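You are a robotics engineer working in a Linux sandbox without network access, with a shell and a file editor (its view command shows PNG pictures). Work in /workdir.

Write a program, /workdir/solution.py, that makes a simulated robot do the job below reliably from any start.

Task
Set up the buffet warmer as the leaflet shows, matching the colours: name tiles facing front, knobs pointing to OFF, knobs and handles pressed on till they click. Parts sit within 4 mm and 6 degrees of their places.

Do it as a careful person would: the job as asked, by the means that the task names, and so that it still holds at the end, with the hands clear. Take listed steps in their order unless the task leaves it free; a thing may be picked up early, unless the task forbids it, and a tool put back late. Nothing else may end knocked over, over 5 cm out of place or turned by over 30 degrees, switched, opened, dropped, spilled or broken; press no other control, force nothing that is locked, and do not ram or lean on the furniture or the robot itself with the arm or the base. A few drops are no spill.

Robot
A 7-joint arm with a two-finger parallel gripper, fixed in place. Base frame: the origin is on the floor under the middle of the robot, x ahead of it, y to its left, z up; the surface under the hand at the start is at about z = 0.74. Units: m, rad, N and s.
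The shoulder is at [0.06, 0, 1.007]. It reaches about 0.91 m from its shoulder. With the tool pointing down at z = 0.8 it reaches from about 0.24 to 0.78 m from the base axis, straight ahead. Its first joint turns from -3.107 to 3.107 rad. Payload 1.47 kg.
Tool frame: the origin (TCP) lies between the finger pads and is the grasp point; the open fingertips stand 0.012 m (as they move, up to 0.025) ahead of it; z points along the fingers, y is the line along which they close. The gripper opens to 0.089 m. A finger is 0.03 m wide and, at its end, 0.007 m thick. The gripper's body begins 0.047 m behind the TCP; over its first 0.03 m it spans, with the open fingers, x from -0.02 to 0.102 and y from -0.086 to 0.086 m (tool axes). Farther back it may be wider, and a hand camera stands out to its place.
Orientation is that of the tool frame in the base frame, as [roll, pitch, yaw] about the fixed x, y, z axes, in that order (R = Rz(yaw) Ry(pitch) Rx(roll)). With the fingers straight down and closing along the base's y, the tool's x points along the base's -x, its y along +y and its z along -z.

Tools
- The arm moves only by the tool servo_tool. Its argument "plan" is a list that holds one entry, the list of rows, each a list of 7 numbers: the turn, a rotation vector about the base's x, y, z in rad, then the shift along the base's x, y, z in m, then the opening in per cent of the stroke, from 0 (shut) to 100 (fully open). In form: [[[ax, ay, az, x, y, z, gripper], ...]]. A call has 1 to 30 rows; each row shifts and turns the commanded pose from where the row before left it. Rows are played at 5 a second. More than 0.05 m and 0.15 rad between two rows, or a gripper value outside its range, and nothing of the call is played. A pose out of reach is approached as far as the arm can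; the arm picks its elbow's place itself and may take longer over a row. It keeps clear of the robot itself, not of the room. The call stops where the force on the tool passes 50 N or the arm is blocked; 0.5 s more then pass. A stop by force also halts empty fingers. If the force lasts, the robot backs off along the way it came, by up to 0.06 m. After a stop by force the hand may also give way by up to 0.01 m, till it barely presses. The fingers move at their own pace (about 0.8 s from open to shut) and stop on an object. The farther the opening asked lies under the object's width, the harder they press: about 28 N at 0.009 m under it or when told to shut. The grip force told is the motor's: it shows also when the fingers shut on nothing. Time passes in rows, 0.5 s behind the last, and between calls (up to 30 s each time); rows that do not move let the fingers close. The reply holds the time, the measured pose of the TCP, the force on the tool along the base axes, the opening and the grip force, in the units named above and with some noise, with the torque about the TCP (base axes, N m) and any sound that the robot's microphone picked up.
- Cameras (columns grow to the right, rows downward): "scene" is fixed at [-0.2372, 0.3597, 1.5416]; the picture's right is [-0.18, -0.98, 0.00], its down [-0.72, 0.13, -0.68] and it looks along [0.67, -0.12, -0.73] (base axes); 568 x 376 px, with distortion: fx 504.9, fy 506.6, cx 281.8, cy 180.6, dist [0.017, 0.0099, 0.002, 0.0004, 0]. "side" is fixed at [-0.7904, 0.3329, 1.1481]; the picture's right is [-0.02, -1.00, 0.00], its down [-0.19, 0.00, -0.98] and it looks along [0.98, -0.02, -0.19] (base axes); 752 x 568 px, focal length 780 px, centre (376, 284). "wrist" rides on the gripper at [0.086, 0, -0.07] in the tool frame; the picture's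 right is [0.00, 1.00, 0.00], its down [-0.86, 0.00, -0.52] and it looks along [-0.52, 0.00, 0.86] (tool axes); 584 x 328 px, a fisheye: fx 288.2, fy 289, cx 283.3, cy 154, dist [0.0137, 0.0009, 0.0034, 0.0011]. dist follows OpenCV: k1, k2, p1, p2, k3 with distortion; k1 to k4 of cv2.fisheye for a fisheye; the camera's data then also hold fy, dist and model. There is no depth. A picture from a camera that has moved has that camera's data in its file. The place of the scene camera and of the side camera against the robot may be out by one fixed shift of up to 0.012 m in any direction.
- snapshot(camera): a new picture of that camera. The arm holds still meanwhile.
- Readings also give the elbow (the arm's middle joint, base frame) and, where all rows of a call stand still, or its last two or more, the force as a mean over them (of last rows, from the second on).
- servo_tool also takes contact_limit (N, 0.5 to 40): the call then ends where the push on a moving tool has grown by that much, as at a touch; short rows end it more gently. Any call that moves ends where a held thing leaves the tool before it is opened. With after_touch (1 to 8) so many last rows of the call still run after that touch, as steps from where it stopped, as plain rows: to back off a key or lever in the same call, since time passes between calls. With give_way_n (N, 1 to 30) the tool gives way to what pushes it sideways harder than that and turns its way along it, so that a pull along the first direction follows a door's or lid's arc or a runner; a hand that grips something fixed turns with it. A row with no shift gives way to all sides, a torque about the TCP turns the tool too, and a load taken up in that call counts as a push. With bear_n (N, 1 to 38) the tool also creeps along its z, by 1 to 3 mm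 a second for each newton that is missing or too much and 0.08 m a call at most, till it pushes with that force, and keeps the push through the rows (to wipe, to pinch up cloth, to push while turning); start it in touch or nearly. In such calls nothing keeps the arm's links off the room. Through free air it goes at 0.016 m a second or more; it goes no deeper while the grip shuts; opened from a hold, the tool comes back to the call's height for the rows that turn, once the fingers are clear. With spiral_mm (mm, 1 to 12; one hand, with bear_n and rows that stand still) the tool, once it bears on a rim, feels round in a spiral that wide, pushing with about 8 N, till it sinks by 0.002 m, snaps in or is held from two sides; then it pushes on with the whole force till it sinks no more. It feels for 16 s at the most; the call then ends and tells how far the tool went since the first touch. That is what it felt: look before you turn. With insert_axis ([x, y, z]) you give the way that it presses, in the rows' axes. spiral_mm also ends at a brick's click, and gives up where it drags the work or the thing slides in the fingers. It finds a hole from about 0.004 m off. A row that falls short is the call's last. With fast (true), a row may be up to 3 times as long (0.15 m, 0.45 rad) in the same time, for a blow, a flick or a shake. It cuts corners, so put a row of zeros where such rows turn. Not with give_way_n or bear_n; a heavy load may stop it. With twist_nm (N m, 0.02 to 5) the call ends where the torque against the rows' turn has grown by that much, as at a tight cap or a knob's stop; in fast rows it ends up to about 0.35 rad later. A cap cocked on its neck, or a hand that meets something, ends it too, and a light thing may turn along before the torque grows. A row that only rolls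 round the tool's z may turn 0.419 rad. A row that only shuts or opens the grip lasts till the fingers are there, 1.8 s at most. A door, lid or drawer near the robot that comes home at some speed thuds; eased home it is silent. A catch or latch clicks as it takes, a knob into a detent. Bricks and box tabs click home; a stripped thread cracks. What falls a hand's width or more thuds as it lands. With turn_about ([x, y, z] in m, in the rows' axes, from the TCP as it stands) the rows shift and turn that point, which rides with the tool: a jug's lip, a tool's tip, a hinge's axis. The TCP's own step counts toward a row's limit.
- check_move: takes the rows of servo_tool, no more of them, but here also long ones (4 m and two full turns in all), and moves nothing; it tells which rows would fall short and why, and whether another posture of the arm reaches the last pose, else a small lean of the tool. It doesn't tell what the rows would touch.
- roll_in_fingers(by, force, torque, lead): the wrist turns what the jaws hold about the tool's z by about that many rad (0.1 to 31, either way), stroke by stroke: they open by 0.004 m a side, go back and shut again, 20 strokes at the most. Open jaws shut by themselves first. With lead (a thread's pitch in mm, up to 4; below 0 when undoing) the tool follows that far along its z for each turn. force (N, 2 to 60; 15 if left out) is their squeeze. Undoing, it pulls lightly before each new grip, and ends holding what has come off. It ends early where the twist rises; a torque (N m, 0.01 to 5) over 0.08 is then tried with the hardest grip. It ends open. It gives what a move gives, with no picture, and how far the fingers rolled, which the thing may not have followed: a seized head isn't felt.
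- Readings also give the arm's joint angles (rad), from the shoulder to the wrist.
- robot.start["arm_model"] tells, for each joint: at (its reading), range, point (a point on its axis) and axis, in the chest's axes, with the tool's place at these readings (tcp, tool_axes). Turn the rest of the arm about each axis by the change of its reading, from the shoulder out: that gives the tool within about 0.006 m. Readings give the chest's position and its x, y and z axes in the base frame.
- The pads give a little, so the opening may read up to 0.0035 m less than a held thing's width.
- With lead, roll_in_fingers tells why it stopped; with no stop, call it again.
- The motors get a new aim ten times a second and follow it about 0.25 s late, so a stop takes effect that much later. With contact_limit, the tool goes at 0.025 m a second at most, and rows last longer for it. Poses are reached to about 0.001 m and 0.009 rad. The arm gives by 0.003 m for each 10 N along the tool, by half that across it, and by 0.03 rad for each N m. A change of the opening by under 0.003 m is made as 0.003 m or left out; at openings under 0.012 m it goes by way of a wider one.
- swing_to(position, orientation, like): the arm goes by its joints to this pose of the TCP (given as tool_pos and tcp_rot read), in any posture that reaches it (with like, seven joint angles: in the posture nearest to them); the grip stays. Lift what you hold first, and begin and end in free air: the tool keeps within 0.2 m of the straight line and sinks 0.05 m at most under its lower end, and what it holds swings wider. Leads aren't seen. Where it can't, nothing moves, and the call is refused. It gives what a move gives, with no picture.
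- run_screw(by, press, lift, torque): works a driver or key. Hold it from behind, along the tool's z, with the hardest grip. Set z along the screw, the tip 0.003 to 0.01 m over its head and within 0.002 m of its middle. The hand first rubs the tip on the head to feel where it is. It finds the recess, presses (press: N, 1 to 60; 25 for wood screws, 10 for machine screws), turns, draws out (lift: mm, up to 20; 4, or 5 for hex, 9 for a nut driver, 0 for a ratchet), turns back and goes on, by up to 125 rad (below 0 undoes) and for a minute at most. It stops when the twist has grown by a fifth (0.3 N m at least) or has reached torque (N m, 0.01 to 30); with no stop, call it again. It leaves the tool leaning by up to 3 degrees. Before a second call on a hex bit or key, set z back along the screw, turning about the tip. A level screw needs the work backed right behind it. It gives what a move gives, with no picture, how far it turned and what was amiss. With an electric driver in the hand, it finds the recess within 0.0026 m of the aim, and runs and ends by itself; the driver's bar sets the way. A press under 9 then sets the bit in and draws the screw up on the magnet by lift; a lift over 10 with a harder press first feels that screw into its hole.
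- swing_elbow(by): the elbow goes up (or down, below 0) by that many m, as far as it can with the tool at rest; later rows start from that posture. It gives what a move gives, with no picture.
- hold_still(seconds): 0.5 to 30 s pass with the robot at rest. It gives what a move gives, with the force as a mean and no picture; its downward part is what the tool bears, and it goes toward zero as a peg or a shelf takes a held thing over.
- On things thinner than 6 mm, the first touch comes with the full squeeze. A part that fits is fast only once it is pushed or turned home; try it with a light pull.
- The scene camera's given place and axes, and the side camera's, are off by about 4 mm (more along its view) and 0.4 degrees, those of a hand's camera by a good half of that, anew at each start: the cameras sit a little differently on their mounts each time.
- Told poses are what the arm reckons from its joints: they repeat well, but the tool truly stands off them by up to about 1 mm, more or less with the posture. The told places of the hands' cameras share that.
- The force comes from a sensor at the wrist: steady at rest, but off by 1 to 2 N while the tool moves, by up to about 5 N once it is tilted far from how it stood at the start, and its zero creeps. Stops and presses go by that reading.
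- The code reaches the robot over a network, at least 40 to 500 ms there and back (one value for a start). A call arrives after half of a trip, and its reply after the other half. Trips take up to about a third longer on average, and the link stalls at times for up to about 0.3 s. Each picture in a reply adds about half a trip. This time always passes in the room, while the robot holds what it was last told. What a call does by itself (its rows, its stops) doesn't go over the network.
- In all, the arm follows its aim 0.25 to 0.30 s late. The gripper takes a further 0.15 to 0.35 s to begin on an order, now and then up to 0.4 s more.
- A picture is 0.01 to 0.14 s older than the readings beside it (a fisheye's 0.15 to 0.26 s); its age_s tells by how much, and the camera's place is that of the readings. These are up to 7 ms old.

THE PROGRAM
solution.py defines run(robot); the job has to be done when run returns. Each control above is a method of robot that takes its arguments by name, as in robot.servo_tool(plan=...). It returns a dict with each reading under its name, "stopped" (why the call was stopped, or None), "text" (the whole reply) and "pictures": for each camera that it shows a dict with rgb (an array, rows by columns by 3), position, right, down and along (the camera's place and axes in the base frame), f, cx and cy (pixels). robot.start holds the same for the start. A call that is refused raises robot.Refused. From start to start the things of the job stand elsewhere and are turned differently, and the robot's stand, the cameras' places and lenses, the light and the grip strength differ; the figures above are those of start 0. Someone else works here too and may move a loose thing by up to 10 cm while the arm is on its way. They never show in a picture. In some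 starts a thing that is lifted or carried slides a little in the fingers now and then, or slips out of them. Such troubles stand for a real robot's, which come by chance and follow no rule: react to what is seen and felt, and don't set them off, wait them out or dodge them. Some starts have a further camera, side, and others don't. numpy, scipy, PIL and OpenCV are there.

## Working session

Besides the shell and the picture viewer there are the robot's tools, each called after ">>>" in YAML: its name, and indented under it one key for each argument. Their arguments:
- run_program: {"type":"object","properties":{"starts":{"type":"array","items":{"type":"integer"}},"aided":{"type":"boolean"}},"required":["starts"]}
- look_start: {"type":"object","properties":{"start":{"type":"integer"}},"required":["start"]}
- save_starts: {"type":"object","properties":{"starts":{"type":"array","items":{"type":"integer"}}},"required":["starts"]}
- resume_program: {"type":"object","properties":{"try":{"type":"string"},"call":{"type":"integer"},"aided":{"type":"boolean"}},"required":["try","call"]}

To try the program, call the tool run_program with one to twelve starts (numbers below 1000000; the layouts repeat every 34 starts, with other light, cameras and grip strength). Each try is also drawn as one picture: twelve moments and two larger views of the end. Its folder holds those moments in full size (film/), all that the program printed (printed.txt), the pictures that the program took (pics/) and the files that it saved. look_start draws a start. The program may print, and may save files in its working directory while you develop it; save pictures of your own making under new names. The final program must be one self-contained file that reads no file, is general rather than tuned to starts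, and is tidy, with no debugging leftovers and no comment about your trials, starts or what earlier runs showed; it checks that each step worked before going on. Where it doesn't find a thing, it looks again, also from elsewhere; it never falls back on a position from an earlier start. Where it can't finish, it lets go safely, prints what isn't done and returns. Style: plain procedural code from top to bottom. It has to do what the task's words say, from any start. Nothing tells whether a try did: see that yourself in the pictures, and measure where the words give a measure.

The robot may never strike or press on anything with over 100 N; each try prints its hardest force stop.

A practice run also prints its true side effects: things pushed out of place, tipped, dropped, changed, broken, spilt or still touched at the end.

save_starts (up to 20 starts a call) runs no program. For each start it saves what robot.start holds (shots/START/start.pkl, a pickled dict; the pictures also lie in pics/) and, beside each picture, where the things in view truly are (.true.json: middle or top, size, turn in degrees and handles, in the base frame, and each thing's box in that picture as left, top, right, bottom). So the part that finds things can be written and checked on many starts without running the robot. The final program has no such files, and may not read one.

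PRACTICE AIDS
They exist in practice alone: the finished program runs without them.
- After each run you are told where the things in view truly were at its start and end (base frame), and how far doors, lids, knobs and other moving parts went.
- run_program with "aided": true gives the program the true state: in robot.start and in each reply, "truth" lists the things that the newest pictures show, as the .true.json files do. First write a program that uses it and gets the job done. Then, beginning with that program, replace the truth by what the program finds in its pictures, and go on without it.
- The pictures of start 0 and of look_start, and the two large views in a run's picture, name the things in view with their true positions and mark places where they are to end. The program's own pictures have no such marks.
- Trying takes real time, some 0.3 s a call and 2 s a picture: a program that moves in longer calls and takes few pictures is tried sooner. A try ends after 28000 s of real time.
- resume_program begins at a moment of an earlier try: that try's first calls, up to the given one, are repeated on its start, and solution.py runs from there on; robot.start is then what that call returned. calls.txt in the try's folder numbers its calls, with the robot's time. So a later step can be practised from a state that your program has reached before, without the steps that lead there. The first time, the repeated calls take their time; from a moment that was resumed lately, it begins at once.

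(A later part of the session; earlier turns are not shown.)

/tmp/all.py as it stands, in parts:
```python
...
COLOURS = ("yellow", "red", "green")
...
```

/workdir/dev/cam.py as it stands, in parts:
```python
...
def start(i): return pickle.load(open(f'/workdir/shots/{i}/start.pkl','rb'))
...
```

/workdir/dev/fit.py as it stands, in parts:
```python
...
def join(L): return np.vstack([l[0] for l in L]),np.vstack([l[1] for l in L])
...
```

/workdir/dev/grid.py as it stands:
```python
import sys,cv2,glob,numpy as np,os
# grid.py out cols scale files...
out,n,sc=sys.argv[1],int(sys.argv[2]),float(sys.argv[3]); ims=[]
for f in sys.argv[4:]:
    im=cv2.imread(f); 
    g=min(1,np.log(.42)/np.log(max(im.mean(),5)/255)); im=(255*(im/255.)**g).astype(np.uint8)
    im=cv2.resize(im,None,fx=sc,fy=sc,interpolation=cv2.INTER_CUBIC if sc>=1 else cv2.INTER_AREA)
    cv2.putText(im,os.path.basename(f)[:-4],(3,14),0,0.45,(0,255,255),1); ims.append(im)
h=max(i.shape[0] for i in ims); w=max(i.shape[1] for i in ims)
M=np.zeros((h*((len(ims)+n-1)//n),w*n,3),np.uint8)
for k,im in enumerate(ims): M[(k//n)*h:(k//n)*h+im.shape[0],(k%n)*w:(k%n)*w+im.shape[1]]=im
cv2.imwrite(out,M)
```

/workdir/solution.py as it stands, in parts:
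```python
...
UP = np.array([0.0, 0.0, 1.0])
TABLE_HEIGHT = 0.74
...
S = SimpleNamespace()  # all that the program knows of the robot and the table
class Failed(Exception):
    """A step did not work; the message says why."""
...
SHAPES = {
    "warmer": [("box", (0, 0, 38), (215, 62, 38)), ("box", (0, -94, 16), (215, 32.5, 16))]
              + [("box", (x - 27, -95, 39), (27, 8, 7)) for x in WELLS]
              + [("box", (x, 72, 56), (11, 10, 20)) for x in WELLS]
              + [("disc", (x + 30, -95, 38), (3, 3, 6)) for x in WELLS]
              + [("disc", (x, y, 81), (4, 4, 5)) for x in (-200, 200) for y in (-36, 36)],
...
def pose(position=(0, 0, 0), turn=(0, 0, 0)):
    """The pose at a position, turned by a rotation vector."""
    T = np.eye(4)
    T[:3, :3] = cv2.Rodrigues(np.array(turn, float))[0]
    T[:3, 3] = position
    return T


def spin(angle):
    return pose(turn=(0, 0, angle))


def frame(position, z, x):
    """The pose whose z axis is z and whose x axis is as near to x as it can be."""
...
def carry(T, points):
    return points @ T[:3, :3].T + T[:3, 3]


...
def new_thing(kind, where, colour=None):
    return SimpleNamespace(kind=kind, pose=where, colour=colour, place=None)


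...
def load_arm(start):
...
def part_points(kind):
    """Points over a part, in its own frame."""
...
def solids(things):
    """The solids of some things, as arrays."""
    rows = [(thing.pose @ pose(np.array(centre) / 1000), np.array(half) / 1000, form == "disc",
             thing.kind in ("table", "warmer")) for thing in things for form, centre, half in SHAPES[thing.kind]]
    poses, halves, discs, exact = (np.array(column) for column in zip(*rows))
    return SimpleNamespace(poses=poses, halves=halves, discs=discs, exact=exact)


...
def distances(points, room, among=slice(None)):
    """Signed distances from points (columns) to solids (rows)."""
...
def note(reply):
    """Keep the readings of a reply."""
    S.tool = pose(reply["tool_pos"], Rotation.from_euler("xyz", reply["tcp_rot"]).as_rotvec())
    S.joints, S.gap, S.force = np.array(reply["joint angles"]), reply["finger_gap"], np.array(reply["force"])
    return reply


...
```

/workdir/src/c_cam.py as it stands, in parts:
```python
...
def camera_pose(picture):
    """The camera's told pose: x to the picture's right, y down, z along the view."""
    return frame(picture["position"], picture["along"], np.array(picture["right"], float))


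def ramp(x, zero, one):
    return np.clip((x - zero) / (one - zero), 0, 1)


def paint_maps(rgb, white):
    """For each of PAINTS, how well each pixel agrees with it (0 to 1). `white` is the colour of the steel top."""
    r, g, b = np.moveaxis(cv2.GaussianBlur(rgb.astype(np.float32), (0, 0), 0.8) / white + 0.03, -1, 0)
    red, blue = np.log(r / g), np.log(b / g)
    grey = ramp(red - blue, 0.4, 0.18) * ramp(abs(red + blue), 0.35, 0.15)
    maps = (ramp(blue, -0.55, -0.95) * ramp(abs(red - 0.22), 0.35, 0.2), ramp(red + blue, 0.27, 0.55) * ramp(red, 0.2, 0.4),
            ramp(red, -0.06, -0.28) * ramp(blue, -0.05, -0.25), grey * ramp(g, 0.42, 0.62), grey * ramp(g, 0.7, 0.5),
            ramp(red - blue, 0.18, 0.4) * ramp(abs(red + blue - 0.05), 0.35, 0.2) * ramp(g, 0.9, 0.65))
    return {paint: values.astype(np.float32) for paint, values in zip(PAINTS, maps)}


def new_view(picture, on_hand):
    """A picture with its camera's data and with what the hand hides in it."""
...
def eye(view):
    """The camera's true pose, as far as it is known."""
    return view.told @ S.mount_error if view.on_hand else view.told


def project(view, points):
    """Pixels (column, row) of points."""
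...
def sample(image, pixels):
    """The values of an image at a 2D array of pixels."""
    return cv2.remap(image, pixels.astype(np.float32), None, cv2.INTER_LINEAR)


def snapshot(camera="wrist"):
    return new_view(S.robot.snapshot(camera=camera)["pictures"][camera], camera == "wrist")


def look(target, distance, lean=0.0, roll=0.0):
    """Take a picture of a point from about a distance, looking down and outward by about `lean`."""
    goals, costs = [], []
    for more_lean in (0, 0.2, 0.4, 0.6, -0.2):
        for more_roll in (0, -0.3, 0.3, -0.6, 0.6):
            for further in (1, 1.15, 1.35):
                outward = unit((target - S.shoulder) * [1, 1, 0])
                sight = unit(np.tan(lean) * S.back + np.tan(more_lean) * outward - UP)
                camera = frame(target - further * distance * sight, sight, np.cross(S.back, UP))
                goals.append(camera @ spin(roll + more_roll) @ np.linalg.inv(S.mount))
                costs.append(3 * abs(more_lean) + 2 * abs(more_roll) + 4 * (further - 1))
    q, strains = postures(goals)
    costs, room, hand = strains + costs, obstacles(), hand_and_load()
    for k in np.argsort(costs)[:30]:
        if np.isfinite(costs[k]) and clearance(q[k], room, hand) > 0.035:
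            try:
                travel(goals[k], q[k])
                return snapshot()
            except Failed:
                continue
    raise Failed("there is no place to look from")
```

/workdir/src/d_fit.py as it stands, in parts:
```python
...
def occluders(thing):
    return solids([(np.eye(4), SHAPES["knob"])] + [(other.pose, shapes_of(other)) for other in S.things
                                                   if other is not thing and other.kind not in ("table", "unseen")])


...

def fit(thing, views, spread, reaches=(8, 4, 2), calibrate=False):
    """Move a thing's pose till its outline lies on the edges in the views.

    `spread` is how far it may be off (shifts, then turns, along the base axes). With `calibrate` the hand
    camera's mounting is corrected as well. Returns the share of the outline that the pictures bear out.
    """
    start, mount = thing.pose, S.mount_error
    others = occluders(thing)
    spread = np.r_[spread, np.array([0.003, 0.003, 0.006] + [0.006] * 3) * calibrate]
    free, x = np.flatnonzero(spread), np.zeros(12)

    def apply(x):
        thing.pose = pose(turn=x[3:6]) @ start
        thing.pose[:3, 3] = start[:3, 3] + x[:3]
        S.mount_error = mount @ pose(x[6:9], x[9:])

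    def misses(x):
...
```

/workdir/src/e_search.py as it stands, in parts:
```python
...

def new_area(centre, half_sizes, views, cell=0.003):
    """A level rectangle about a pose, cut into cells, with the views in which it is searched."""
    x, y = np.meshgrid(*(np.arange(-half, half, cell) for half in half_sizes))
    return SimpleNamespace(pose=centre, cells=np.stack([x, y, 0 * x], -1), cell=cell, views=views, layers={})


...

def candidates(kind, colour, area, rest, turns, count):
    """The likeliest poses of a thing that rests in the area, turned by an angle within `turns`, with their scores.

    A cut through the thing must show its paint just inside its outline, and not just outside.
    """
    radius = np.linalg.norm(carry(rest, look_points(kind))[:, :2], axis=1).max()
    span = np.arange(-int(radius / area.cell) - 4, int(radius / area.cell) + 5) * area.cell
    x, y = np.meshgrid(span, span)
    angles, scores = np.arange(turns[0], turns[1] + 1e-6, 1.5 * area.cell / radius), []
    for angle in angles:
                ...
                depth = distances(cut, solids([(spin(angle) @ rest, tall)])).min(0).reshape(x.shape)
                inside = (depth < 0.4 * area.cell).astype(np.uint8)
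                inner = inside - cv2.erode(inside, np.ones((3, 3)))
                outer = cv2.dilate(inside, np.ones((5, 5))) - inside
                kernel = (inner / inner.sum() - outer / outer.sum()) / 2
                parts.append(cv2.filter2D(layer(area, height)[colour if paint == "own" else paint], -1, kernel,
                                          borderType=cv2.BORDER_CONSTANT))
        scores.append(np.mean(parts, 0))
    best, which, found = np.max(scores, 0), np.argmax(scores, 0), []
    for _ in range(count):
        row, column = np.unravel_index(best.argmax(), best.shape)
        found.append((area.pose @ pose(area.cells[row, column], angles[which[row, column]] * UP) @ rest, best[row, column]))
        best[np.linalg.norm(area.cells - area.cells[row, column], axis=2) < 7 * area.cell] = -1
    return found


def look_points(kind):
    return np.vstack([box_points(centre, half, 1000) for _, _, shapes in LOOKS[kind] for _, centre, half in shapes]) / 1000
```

```bash
cd /workdir && python - <<'E'
s=open('src/c_cam.py').read()
s=s.replace("ramp(blue, -0.55, -0.95)","ramp(blue, -0.75, -1.15)")
s=s.replace('''                goals.append(camera @ spin(roll + more_roll) @ np.linalg.inv(S.mount))''','''                goals.append(camera @ spin(roll + more_roll) @ pose(turn=(-0.18, 0, 0)) @ np.linalg.inv(S.mount))''')
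s=s.replace('''looking down and outward by about `lean`."""''','''looking down and to the back by about `lean`.

    The point shows above the middle of the picture, clear of the fingers.
    """''')
open('src/c_cam.py','w').write(s)
s=open('src/d_fit.py').read()
s=s.replace("reaches=(8, 4, 2), calibrate=False)","reaches=(8, 4, 2), about=None, calibrate=False)")
s=s.replace('''    `spread` is how far it may be off (shifts, then turns, along the base axes). With `calibrate` the hand
    camera's mounting is corrected as well. Returns the share of the outline that the pictures bear out.''','''    `spread` is how far it may be off: shifts along and turns about the axes of the pose `about` (the base axes
    at the thing, if left out). With `calibrate` the hand camera's mounting is corrected as well.
    Returns the share of the outline that the pictures bear out.''')
s=s.replace('''    others = occluders(thing)
''','''    others, about = occluders(thing), pose(start[:3, 3]) if about is None else about
''').replace('''        thing.pose = pose(turn=x[3:6]) @ start
        thing.pose[:3, 3] = start[:3, 3] + x[:3]
''','''        thing.pose = about @ pose(x[:3], x[3:6]) @ np.linalg.inv(about) @ start
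''')
s+='''

def paint_at(paint, points, views):
    """How well some points agree with a paint, in the mean over the views that show them."""
    count, total = 1e-6, 0.0
    for view in views:
        pixels = project(view, points.reshape(1, -1, 3))
        shown = sample(view.open, pixels)
        count, total = count + shown, total + shown * sample(view.paint[paint], pixels)
    return (total / count).reshape(points.shape[:-1])


def colour_of(thing, views):
    points = carry(thing.pose, part_points(thing.kind))
    return max(COLOURS, key=lambda colour: paint_at(colour, points, views).mean())


def read_pointer(knob, views):
    """Turn a knob's pose so that its y axis follows the red pointer. Returns whether the pointer was seen."""
    angles = np.radians(np.arange(0, 360, 1.0))
    spokes = np.stack([-np.sin(angles), np.cos(angles), 0 * angles], 1)[:, None] * np.linspace(0.005, 0.012, 8)[:, None]
    redness = paint_at("red", carry(knob.pose, spokes + 0.02 * UP), views).mean(1)
    near = np.cos(angles - angles[redness.argmax()]) > 0.8
    knob.pose = knob.pose @ spin(np.angle((redness * near * np.exp(1j * angles)).sum()))
    return redness.max() > 0.3
'''
open('src/d_fit.py','w').write(s)

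s=open('src/e_search.py').read()
s=s.replace('''def candidates(kind, colour, area, rest, turns, count):
    """The likeliest poses of a thing that rests in the area, turned by an angle within `turns`, with their scores.''','''def candidates(kind, colour, area, rest, turns):
    """Poses of a thing that rests in the area, turned by an angle within `turns`, with their scores, best first.''')
a=s.index("    best, which, found ="); b=s.index("def look_points")
s=s[:a]+'''    best, which = np.max(scores, 0), np.argmax(scores, 0)
    for _ in range(40):
        row, column = np.unravel_index(best.argmax(), best.shape)
        yield area.pose @ pose(area.cells[row, column], angles[which[row, column]] * UP) @ rest, best[row, column]
        best[np.linalg.norm(area.cells - area.cells[row, column], axis=2) < 7 * area.cell] = -1


'''+s[b:]
s+='''

def overlaps(thing):
    """Whether a part would stand in something that is known to be there."""
    others = [(other.pose, SHAPES[other.kind]) for other in S.things if other is not thing and other.kind != "unseen"]
    middles = np.array([centre for _, centre, _ in SHAPES[thing.kind]]) / 1000
    points = carry(thing.pose, np.vstack([part_points(thing.kind), middles]))
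    return distances(points, solids(others)).min() < -0.005 or distances(points[-len(middles):], solids(others)).min() < 0


def find_parts(kind, colour, area, count):
    """Look for up to `count` parts of a kind and colour that are not known yet; they are added to the known things."""
    found = []
    for rest, turns in RESTS[kind]:
        tried = 0
        for where, score in candidates(kind, colour, area, rest, turns):
            part = new_thing(kind, where, colour)
            part.racked = rest is RACKED
            if overlaps(part) or (colour and colour_of(part, area.views) != colour):
                continue
            found.append((score + fit(part, area.views, (0.005, 0.005, 0, 0, 0, 0.1 * (turns[1] > 0)), (4, 3, 2)), part))
            tried += 1
            if tried == count + 3:
                break
    parts = []
    for merit, part in sorted(found, key=lambda entry: -entry[0]):
        part.merit = merit
        if len(parts) < count and merit > (0.4 if kind == "crock" else 0.6) and not overlaps(part):
            parts.append(part)
            S.things.append(part)
    return parts


def find_fixture(kind, area, rest, turns):
    """The warmer, the table or the leaflet where it shows best in an area, and how well it shows."""
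    found = []
    for (where, score), _ in zip(candidates(kind, None, area, rest, turns), range(3)):
        thing = new_thing(kind, where)
        found.append((score + fit(thing, area.views, (0.02, 0.02, 0, 0, 0, 0.05), (8, 6, 4, 2)), thing))
    return max(found, key=lambda entry: entry[0])[::-1]
'''
open('src/e_search.py','w').write(s)
E
cat > src/f_survey.py <<'E'


# ---------------------------------------------------------------- getting to know the table

def locate_warmer(views):
    """Find the warmer roughly, in the first pictures or else from above."""
    for attempt in range(6):
        area = pose((0.4, 0, S.table)), (0.6, 0.9)
        warmer, merit = max((find_fixture("warmer", new_area(*area, [view], 0.007), np.eye(4), (0, np.pi)) for view in views),
                            key=lambda entry: entry[1])
        if merit > 0.85:
            return warmer
        S.back = spin((0.8, 0, -0.8, 0.4, -0.4, 1.2)[attempt])[:3, 0]
        views = [look(0.4 * S.back + S.table * UP, 0.45, lean=0.3), snapshot("scene")]
    raise Failed("the warmer was not found")


def survey(shift=0.0):
    """Pictures of the whole table from above."""
    spots = [(-0.36, -0.02, 0.15), (-0.1, -0.02, 0.15), (0.2, -0.02, 0.2), (0.48, -0.05, 0.45),
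             (0.42, -0.2, 0.1), (0.18, -0.22, 0.3), (0.03, -0.22, -0.25), (-0.12, -0.22, 0.3), (-0.33, -0.2, 0)]
    return [look(carry(S.frame, np.array([x + shift, y, 0])), 0.43, lean) for x, y, lean in spots]


def learn_scene(views):
    """Find the warmer, the table and the leaflet, and calibrate the hand camera. Returns the survey's pictures."""
    unseen = new_thing("unseen", pose((0, 0, S.table + 0.1)))
    S.things = [unseen]
    S.warmer = warmer = locate_warmer(views)
    S.frame = warmer.pose @ spin(np.pi * (warmer.pose[:2, 1] @ warmer.pose[:2, 3] < 0))
    S.back = S.frame[:3, 1]
    S.table_top = new_thing("table", S.frame @ pose((0, -0.15, 0)))
    S.things += [warmer, S.table_top]
    views = survey()
    fit(warmer, views, (0.02, 0.02, 0, 0, 0, 0.1), (16, 8, 4))
    fit(warmer, views, (0.005, 0.005, 0.003, 0, 0, 0.02), (6, 3, 2), calibrate=True)
    S.table = warmer.pose[2, 3]
    S.frame[2, 3] = S.table
    table, merit = find_fixture("table", new_area(S.frame @ pose((0.2, -0.1, 0)), (0.85, 0.42), views, 0.006), np.eye(4), (-0.25, 0.25))
    print("table", merit)
    S.table_top.pose = table.pose
    S.back = table.pose[:3, 1]
    S.leaflet, merit = find_fixture("leaflet", new_area(table.pose @ pose((0, -0.04, 0)), (0.65, 0.19), views, 0.006),
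                                    pose(turn=(-0.52, 0, 0)), (-0.2, 0.2))
    print("leaflet", merit)
    S.things.append(S.leaflet)
    unseen.pose = pose((0, 0, S.table))
    views += [look(warmer.pose[:3, 3] + 0.076 * UP, 0.3, 0.25, roll) for roll in (1.3, -1.3)]
    if fit(warmer, views, (0.005, 0.005, 0.003, 0, 0, 0.02), (4, 2, 2), calibrate=True) < 0.5:
        raise Failed("the warmer does not show clearly")
    S.table = S.frame[2, 3] = S.table_top.pose[2, 3] = warmer.pose[2, 3]
    panel = np.array([(x, y, 0.032) for x in np.linspace(-0.2, 0.2, 21) for y in (-0.11, -0.12)])
    warmer.pose = max((warmer.pose, warmer.pose @ spin(np.pi)), key=lambda T: paint_at("dark", carry(T, panel), views).mean())
    return views


def learn_parts(views):
    """Find all loose parts; where some are missing, look again from elsewhere."""
    wanted = [("crock", colour, 1) for colour in COLOURS] + [("lid", None, 3)]
    wanted += [(kind, colour, 1) for kind in ("spoon", "tile") for colour in COLOURS] + [("handle", None, 2), ("knob", None, 3)]
    for shift in (0.09, -0.07, None):
        area = new_area(S.table_top.pose, (0.63, 0.25), views)
        missing = 0
        for kind, colour, count in wanted:
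            count -= len(parts_of(kind, colour))
            missing += count and count - len(find_parts(kind, colour, area, count))
        if not missing or shift is None:
            break
        views = survey(shift)
    if not missing:
        S.things = [thing for thing in S.things if thing.kind != "unseen"]


def parts_of(kind, colour):
    return [thing for thing in S.things if (thing.kind, thing.colour) == (kind, colour)]


def begin(robot):
    S.robot, S.opening, S.held, S.table, S.white, S.mount_error = robot, 100, None, TABLE_HEIGHT, None, np.eye(4)
    note(robot.start)
    load_arm(robot.start)
    pictures = robot.start["pictures"]
    S.mount = np.linalg.inv(S.tool) @ camera_pose(pictures["wrist"])
    views = [new_view(pictures["wrist"], True), new_view(pictures["scene"], False)]
    S.white = views[0].white
    return views
E
python - <<'E'
s=open('/workdir/src/e_search.py').read()
s=s.replace('''def new_area(''','''# The ways in which a part may rest on the table, each with the turns that look different.
STANDING, RACKED, ON_SIDE = np.eye(4), pose((0, 0, 0.012)), pose((0, 0.023, 0.0095), (np.pi / 2, 0, 0))
RESTS = {"handle": [(STANDING, (0, 3.1)), (ON_SIDE, (0, 6.2))], "knob": [(STANDING, (0, 0))],
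         "crock": [(STANDING, (0, 0))], "lid": [(STANDING, (0, 0))],
         "tile": [(RACKED, (-1.57, 1.5))], "spoon": [(RACKED, (-1.57, 1.5))]}


def new_area(''',1)
open('/workdir/src/e_search.py','w').write(s)
E
cat > dev/run_survey.py <<'E'
import pickle,copy
def dump(views,name='views.pkl'):
    out=[]
    for v in views:
        out.append(SimpleNamespace(**{k:x for k,x in vars(v).items() if k not in('smooth','paint','lit','open','fingers')}))
    pickle.dump((out,S.mount),open(name,'wb'))
def run(robot):
    np.set_printoptions(precision=1,suppress=True,linewidth=170)
    views=learn_scene(begin(robot)); dump(views)
    learn_parts(views)
    print('mount',S.mount_error[:3,3]*1e3)
    print(' '.join('%s %.2f'%(t.kind,t.merit) for t in S.things if hasattr(t,'merit')))
E
cat src/*.py dev/run_survey.py > solution.py; python -c "import solution"
```

```text
(no output)
```

>>> run_program:
  starts: [2,6,14,16,20,27]

```text
start 2: the program ran to its end; ended at 67 s after 31 calls; force stops 0; side effects: none; picture: runs/009_start2/film.png
truly, at the start (base frame, m): buffet warmer middle [0.521, 0.324, 0.783], turned 136.0 degrees; yellow crock middle [0.218, 0.491, 0.778], turned 47.0 degrees; crock lid middle [0.546, -0.039, 0.763], turned 41.0 degrees; yellow name tile middle [0.321, 0.168, 0.774], turned -48.0 degrees; yellow buffet spoon middle [0.483, 0.024, 0.816], turned -42.0 degrees; red crock middle [0.334, 0.6, 0.778], turned 3.0 degrees; crock lid middle [0.745, -0.124, 0.763], turned 49.0 degrees; red name tile middle [0.219, 0.279, 0.774], turned -48.0 degrees; red buffet spoon middle [0.439, 0.064, 0.816], turned -42.0 degrees; green crock middle [0.142, 0.371, 0.778], turned -38.0 degrees; crock lid middle [0.679, 0.0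, 0.763], turned 45.0 degrees; green name tile middle [0.27, 0.224, 0.774], turned -48.0 degrees; green buffet spoon middle [0.394, 0.104, 0.816], turned -42.0 degrees; white heat knob middle [0.269, 0.348, 0.75], turned -3.0 degrees; white heat knob middle [0.299, 0.288, 0.75], turned -112.0 degrees; white heat knob middle [0.371, 0.246, 0.75], turned -66.0 degrees
truly, at the end (base frame, m): buffet warmer middle [0.521, 0.324, 0.783], turned 136.0 degrees; yellow crock middle [0.218, 0.491, 0.778], turned 47.0 degrees; crock lid middle [0.546, -0.039, 0.763], turned 41.0 degrees; yellow name tile middle [0.321, 0.168, 0.774], turned -48.0 degrees; yellow buffet spoon middle [0.483, 0.024, 0.816], turned -42.0 degrees; red crock middle [0.334, 0.6, 0.778], turned 3.0 degrees; crock lid middle [0.745, -0.124, 0.763], turned 49.0 degrees; red name tile middle [0.219, 0.279, 0.774], turned -48.0 degrees; red buffet spoon middle [0.439, 0.064, 0.816], turned -42.0 degrees; green crock middle [0.142, 0.371, 0.778], turned -38.0 degrees; crock lid middle [0.679, 0.0, 0.763], turned 45.0 degrees; green name tile middle [0.27, 0.224, 0.774], turned -48.0 degrees; green buffet spoon middle [0.394, 0.104, 0.816], turned -42.0 degrees; white heat knob middle [0.269, 0.348, 0.75], turned -3.0 degrees; white heat knob middle [0.299, 0.288, 0.75], turned -112.0 degrees; white heat knob middle [0.371, 0.246, 0.75], turned -66.0 degrees
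table 0.904949
leaflet 0.98276854
mount [-0.1  3.   2.2]
crock 0.45 crock 0.56 crock 0.69 lid 1.25 lid 1.24 lid 1.19 spoon 0.95 spoon 0.79 spoon 0.84 tile 0.89 tile 1.09 tile 0.99 handle 0.97 handle 0.94 knob 1.24 knob 1.22 knob 1.05

start 6: the program ran to its end; ended at 50 s after 26 calls; force stops 0; side effects: none; picture: runs/009_start6/film.png
truly, at the start (base frame, m): buffet warmer middle [0.704, 0.275, 0.783], turned -44.0 degrees; yellow crock middle [0.428, 0.454, 0.778], turned -166.0 degrees; crock lid middle [0.753, -0.055, 0.763], turned 43.0 degrees; yellow name tile middle [0.457, 0.142, 0.774], turned -48.0 degrees; yellow buffet spoon middle [0.631, -0.026, 0.816], turned -44.0 degrees; red crock middle [0.542, 0.552, 0.778], turned -114.0 degrees; crock lid middle [0.813, -0.187, 0.763], turned -106.0 degrees; red name tile middle [0.356, 0.253, 0.774], turned -48.0 degrees; red buffet spoon middle [0.588, 0.016, 0.816], turned -44.0 degrees; green crock middle [0.299, 0.355, 0.778], turned 149.0 degrees; crock lid middle [0.91, -0.097, 0.763], turned -137.0 degrees; green name tile middle [0.407, 0.198, 0.774], turned -48.0 degrees; green buffet spoon middle [0.545, 0.057, 0.816], turned -44.0 degrees; white heat knob middle [0.425, 0.31, 0.75], turned -7.0 degrees; white heat knob middle [0.466, 0.255, 0.75], turned -106.0 degrees; white heat knob middle [0.523, 0.208, 0.75], turned 14.0 degrees
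truly, at the end (base frame, m): buffet warmer middle [0.704, 0.275, 0.783], turned -44.0 degrees; yellow crock middle [0.428, 0.454, 0.778], turned -166.0 degrees; crock lid middle [0.753, -0.055, 0.763], turned 43.0 degrees; yellow name tile middle [0.457, 0.142, 0.774], turned -48.0 degrees; yellow buffet spoon middle [0.631, -0.026, 0.816], turned -44.0 degrees; red crock middle [0.542, 0.552, 0.778], turned -114.0 degrees; crock lid middle [0.813, -0.187, 0.763], turned -106.0 degrees; red name tile middle [0.356, 0.253, 0.774], turned -48.0 degrees; red buffet spoon middle [0.588, 0.016, 0.816], turned -44.0 degrees; green crock middle [0.299, 0.355, 0.778], turned 149.0 degrees; crock lid middle [0.91, -0.097, 0.763], turned -137.0 degrees; green name tile middle [0.407, 0.198, 0.774], turned -48.0 degrees; green buffet spoon middle [0.545, 0.057, 0.816], turned -44.0 degrees; white heat knob middle [0.425, 0.31, 0.75], turned -7.0 degrees; white heat knob middle [0.466, 0.255, 0.75], turned -106.0 degrees; white heat knob middle [0.523, 0.208, 0.75], turned 14.0 degrees
table 0.8516393
leaflet 1.011767
mount [ 0.2 -0.2  1.3]
crock 0.51 crock 0.68 crock 0.74 lid 1.31 lid 1.31 lid 1.29 spoon 0.99 spoon 0.98 spoon 0.98 tile 0.81 tile 1.01 tile 0.96 handle 1.01 handle 0.97 knob 1.12 knob 1.06 knob 0.89

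start 14: the program ran to its end; ended at 48 s after 27 calls; force stops 0; side effects: none; picture: runs/009_start14/film.png
truly, at the start (base frame, m): buffet warmer middle [0.541, 0.401, 0.783], turned -47.0 degrees; yellow crock middle [0.288, 0.567, 0.778], turned -35.0 degrees; crock lid middle [0.555, 0.013, 0.763], turned 43.0 degrees; yellow name tile middle [0.323, 0.236, 0.774], turned -44.0 degrees; yellow buffet spoon middle [0.483, 0.098, 0.816], turned -28.0 degrees; red crock middle [0.375, 0.666, 0.778], turned 149.0 degrees; crock lid middle [0.704, -0.113, 0.763], turned -95.0 degrees; red name tile middle [0.215, 0.34, 0.774], turned -44.0 degrees; red buffet spoon middle [0.43, 0.126, 0.816], turned -28.0 degrees; green crock middle [0.131, 0.499, 0.778], turned -34.0 degrees; crock lid middle [0.679, 0.071, 0.763], turned 45.0 degrees; green name tile middle [0.269, 0.288, 0.774], turned -44.0 degrees; green buffet spoon middle [0.376, 0.153, 0.816], turned -28.0 degrees; white heat knob middle [0.227, 0.439, 0.75], turned -1.0 degrees; white heat knob middle [0.322, 0.387, 0.75], turned -79.0 degrees; white heat knob middle [0.356, 0.33, 0.75], turned 5.0 degrees
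truly, at the end (base frame, m): buffet warmer middle [0.541, 0.401, 0.783], turned -47.0 degrees; yellow crock middle [0.288, 0.567, 0.778], turned -35.0 degrees; crock lid middle [0.555, 0.013, 0.763], turned 43.0 degrees; yellow name tile middle [0.323, 0.236, 0.774], turned -44.0 degrees; yellow buffet spoon middle [0.483, 0.098, 0.816], turned -28.0 degrees; red crock middle [0.375, 0.666, 0.778], turned 149.0 degrees; crock lid middle [0.704, -0.113, 0.763], turned -95.0 degrees; red name tile middle [0.215, 0.34, 0.774], turned -44.0 degrees; red buffet spoon middle [0.43, 0.126, 0.816], turned -28.0 degrees; green crock middle [0.131, 0.499, 0.778], turned -34.0 degrees; crock lid middle [0.679, 0.071, 0.763], turned 45.0 degrees; green name tile middle [0.269, 0.288, 0.774], turned -44.0 degrees; green buffet spoon middle [0.376, 0.153, 0.816], turned -28.0 degrees; white heat knob middle [0.227, 0.439, 0.75], turned -1.0 degrees; white heat knob middle [0.322, 0.387, 0.75], turned -79.0 degrees; white heat knob middle [0.356, 0.33, 0.75], turned 5.0 degrees
table 0.6887251
leaflet 1.082167
mount [-0.8  5.6 -2.6]
crock 0.50 crock 0.65 crock 0.65 lid 1.34 lid 1.34 lid 1.27 spoon 1.04 spoon 1.07 spoon 1.00 tile 0.68 tile 0.96 tile 1.02 handle 1.08 handle 0.93 knob 1.04 knob 0.93 knob 0.85

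start 16: the program ran to its end; ended at 50 s after 26 calls; force stops 0; side effects: none; picture: runs/009_start16/film.png
truly, at the start (base frame, m): buffet warmer middle [0.635, 0.284, 0.783], turned -47.0 degrees; yellow crock middle [0.359, 0.522, 0.778], turned 49.0 degrees; crock lid middle [0.655, -0.085, 0.763], turned 37.0 degrees; yellow name tile middle [0.421, 0.128, 0.774], turned -44.0 degrees; yellow buffet spoon middle [0.561, -0.028, 0.816], turned -41.0 degrees; red crock middle [0.464, 0.584, 0.778], turned 137.0 degrees; crock lid middle [0.879, -0.189, 0.763], turned -80.0 degrees; red name tile middle [0.312, 0.232, 0.774], turned -44.0 degrees; red buffet spoon middle [0.516, 0.012, 0.816], turned -41.0 degrees; green crock middle [0.266, 0.355, 0.778], turned -151.0 degrees; crock lid middle [0.785, -0.036, 0.763], turned 45.0 degrees; green name tile middle [0.366, 0.18, 0.774], turned -44.0 degrees; green buffet spoon middle [0.471, 0.052, 0.816], turned -41.0 degrees; white heat knob middle [0.38, 0.327, 0.75], turned -14.0 degrees; white heat knob middle [0.394, 0.257, 0.75], turned -89.0 degrees; white heat knob middle [0.451, 0.201, 0.75], turned 52.0 degrees
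truly, at the end (base frame, m): buffet warmer middle [0.635, 0.284, 0.783], turned -47.0 degrees; yellow crock middle [0.359, 0.522, 0.778], turned 49.0 degrees; crock lid middle [0.655, -0.085, 0.763], turned 37.0 degrees; yellow name tile middle [0.421, 0.128, 0.774], turned -44.0 degrees; yellow buffet spoon middle [0.561, -0.028, 0.816], turned -41.0 degrees; red crock middle [0.464, 0.584, 0.778], turned 137.0 degrees; crock lid middle [0.879, -0.189, 0.763], turned -80.0 degrees; red name tile middle [0.312, 0.232, 0.774], turned -44.0 degrees; red buffet spoon middle [0.516, 0.012, 0.816], turned -41.0 degrees; green crock middle [0.266, 0.355, 0.778], turned -151.0 degrees; crock lid middle [0.785, -0.036, 0.763], turned 45.0 degrees; green name tile middle [0.366, 0.18, 0.774], turned -44.0 degrees; green buffet spoon middle [0.471, 0.052, 0.816], turned -41.0 degrees; white heat knob middle [0.38, 0.327, 0.75], turned -14.0 degrees; white heat knob middle [0.394, 0.257, 0.75], turned -89.0 degrees; white heat knob middle [0.451, 0.201, 0.75], turned 52.0 degrees
table 0.8851352
leaflet 0.97350895
mount [1.9 1.9 0.3]
crock 0.44 crock 0.70 crock 0.84 lid 1.29 lid 1.24 lid 1.22 spoon 1.04 spoon 1.01 spoon 1.02 tile 0.98 tile 1.01 tile 1.13 handle 1.11 handle 1.08 knob 1.24 knob 1.15 knob 0.97

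start 20: the program ran to its end; ended at 60 s after 27 calls; force stops 0; side effects: none; picture: runs/009_start20/film.png
truly, at the start (base frame, m): buffet warmer middle [0.586, 0.467, 0.783], turned -42.0 degrees; yellow crock middle [0.3, 0.622, 0.778], turned 101.0 degrees; crock lid middle [0.604, 0.094, 0.763], turned -121.0 degrees; yellow name tile middle [0.393, 0.33, 0.774], turned -45.0 degrees; yellow buffet spoon middle [0.536, 0.167, 0.816], turned -54.0 degrees; red crock middle [0.43, 0.722, 0.778], turned 46.0 degrees; crock lid middle [0.784, -0.019, 0.763], turned 102.0 degrees; red name tile middle [0.287, 0.437, 0.774], turned -45.0 degrees; red buffet spoon middle [0.501, 0.216, 0.816], turned -54.0 degrees; green crock middle [0.191, 0.511, 0.778], turned 147.0 degrees; crock lid middle [0.737, 0.149, 0.763], turned 50.0 degrees; green name tile middle [0.34, 0.383, 0.774], turned -45.0 degrees; green buffet spoon middle [0.466, 0.265, 0.816], turned -54.0 degrees; white heat knob middle [0.332, 0.5, 0.75], turned 16.0 degrees; white heat knob middle [0.384, 0.435, 0.75], turned -98.0 degrees; white heat knob middle [0.421, 0.384, 0.75], turned 36.0 degrees
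truly, at the end (base frame, m): buffet warmer middle [0.586, 0.467, 0.783], turned -42.0 degrees; yellow crock middle [0.3, 0.622, 0.778], turned 101.0 degrees; crock lid middle [0.604, 0.094, 0.763], turned -121.0 degrees; yellow name tile middle [0.393, 0.33, 0.774], turned -45.0 degrees; yellow buffet spoon middle [0.536, 0.167, 0.816], turned -54.0 degrees; red crock middle [0.43, 0.722, 0.778], turned 46.0 degrees; crock lid middle [0.784, -0.019, 0.763], turned 102.0 degrees; red name tile middle [0.287, 0.437, 0.774], turned -45.0 degrees; red buffet spoon middle [0.501, 0.216, 0.816], turned -54.0 degrees; green crock middle [0.191, 0.511, 0.778], turned 147.0 degrees; crock lid middle [0.737, 0.149, 0.763], turned 50.0 degrees; green name tile middle [0.34, 0.383, 0.774], turned -45.0 degrees; green buffet spoon middle [0.466, 0.265, 0.816], turned -54.0 degrees; white heat knob middle [0.332, 0.5, 0.75], turned 16.0 degrees; white heat knob middle [0.384, 0.435, 0.75], turned -98.0 degrees; white heat knob middle [0.421, 0.384, 0.75], turned 36.0 degrees
table 0.8454058
leaflet 1.1368543
mount [ 1.  -1.   2.1]
crock 0.49 crock 0.72 crock 0.87 lid 1.35 lid 1.29 lid 1.25 spoon 0.87 spoon 0.95 spoon 1.03 tile 0.70 tile 1.18 tile 1.16 handle 1.23 handle 1.03 knob 1.21 knob 1.13 knob 1.03

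start 27: the program ran to its end; ended at 59 s after 28 calls; force stops 0; side effects: none; picture: runs/009_start27/film.png
truly, at the start (base frame, m): buffet warmer middle [0.445, 0.391, 0.783], turned -47.0 degrees; yellow crock middle [0.175, 0.537, 0.778], turned 129.0 degrees; crock lid middle [0.535, -0.034, 0.763], turned 133.0 degrees; yellow name tile middle [0.291, 0.185, 0.774], turned -44.0 degrees; yellow buffet spoon middle [0.412, 0.045, 0.816], turned -46.0 degrees; red crock middle [0.27, 0.641, 0.778], turned 79.0 degrees; crock lid middle [0.713, -0.096, 0.763], turned -62.0 degrees; red name tile middle [0.184, 0.29, 0.774], turned -44.0 degrees; red buffet spoon middle [0.37, 0.088, 0.816], turned -46.0 degrees; green crock middle [0.11, 0.411, 0.778], turned 65.0 degrees; crock lid middle [0.646, 0.025, 0.763], turned 48.0 degrees; green name tile middle [0.237, 0.238, 0.774], turned -44.0 degrees; green buffet spoon middle [0.329, 0.131, 0.816], turned -46.0 degrees; white heat knob middle [0.21, 0.374, 0.75], turned -19.0 degrees; white heat knob middle [0.264, 0.347, 0.75], turned -88.0 degrees; white heat knob middle [0.309, 0.283, 0.75], turned -10.0 degrees
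truly, at the end (base frame, m): buffet warmer middle [0.445, 0.391, 0.783], turned -47.0 degrees; yellow crock middle [0.175, 0.537, 0.778], turned 129.0 degrees; crock lid middle [0.535, -0.034, 0.763], turned 133.0 degrees; yellow name tile middle [0.291, 0.185, 0.774], turned -44.0 degrees; yellow buffet spoon middle [0.412, 0.045, 0.816], turned -46.0 degrees; red crock middle [0.27, 0.641, 0.778], turned 79.0 degrees; crock lid middle [0.713, -0.096, 0.763], turned -62.0 degrees; red name tile middle [0.184, 0.29, 0.774], turned -44.0 degrees; red buffet spoon middle [0.37, 0.088, 0.816], turned -46.0 degrees; green crock middle [0.11, 0.411, 0.778], turned 65.0 degrees; crock lid middle [0.646, 0.025, 0.763], turned 48.0 degrees; green name tile middle [0.237, 0.238, 0.774], turned -44.0 degrees; green buffet spoon middle [0.329, 0.131, 0.816], turned -46.0 degrees; white heat knob middle [0.21, 0.374, 0.75], turned -19.0 degrees; white heat knob middle [0.264, 0.347, 0.75], turned -88.0 degrees; white heat knob middle [0.309, 0.283, 0.75], turned -10.0 degrees
table 0.8097867
leaflet 1.0729295
mount [ 1.9  1.  -1.3]
crock 0.41 crock 0.57 crock 0.60 lid 1.30 lid 1.26 lid 1.25 spoon 0.97 spoon 0.90 spoon 0.88 tile 0.70 tile 1.02 tile 1.10 handle 1.01 handle 0.85 knob 1.24 knob 1.18 knob 1.05
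```

```bash
cd /workdir
ls runs/009_start27; tail -5 runs/009_start27/calls.txt | cut -c1-250; python dev/grid.py view/a.png 3 0.85 $(ls runs/009_start27/pics/*wrist.png)
```

```text
calls.txt
film
film.png
pics
printed.txt
solution.py
views.pkl
24 50.4 s servo_tool
25 50.8 s snapshot
26 57.0 s swing_to
27 58.3 s servo_tool
28 58.7 s snapshot
```

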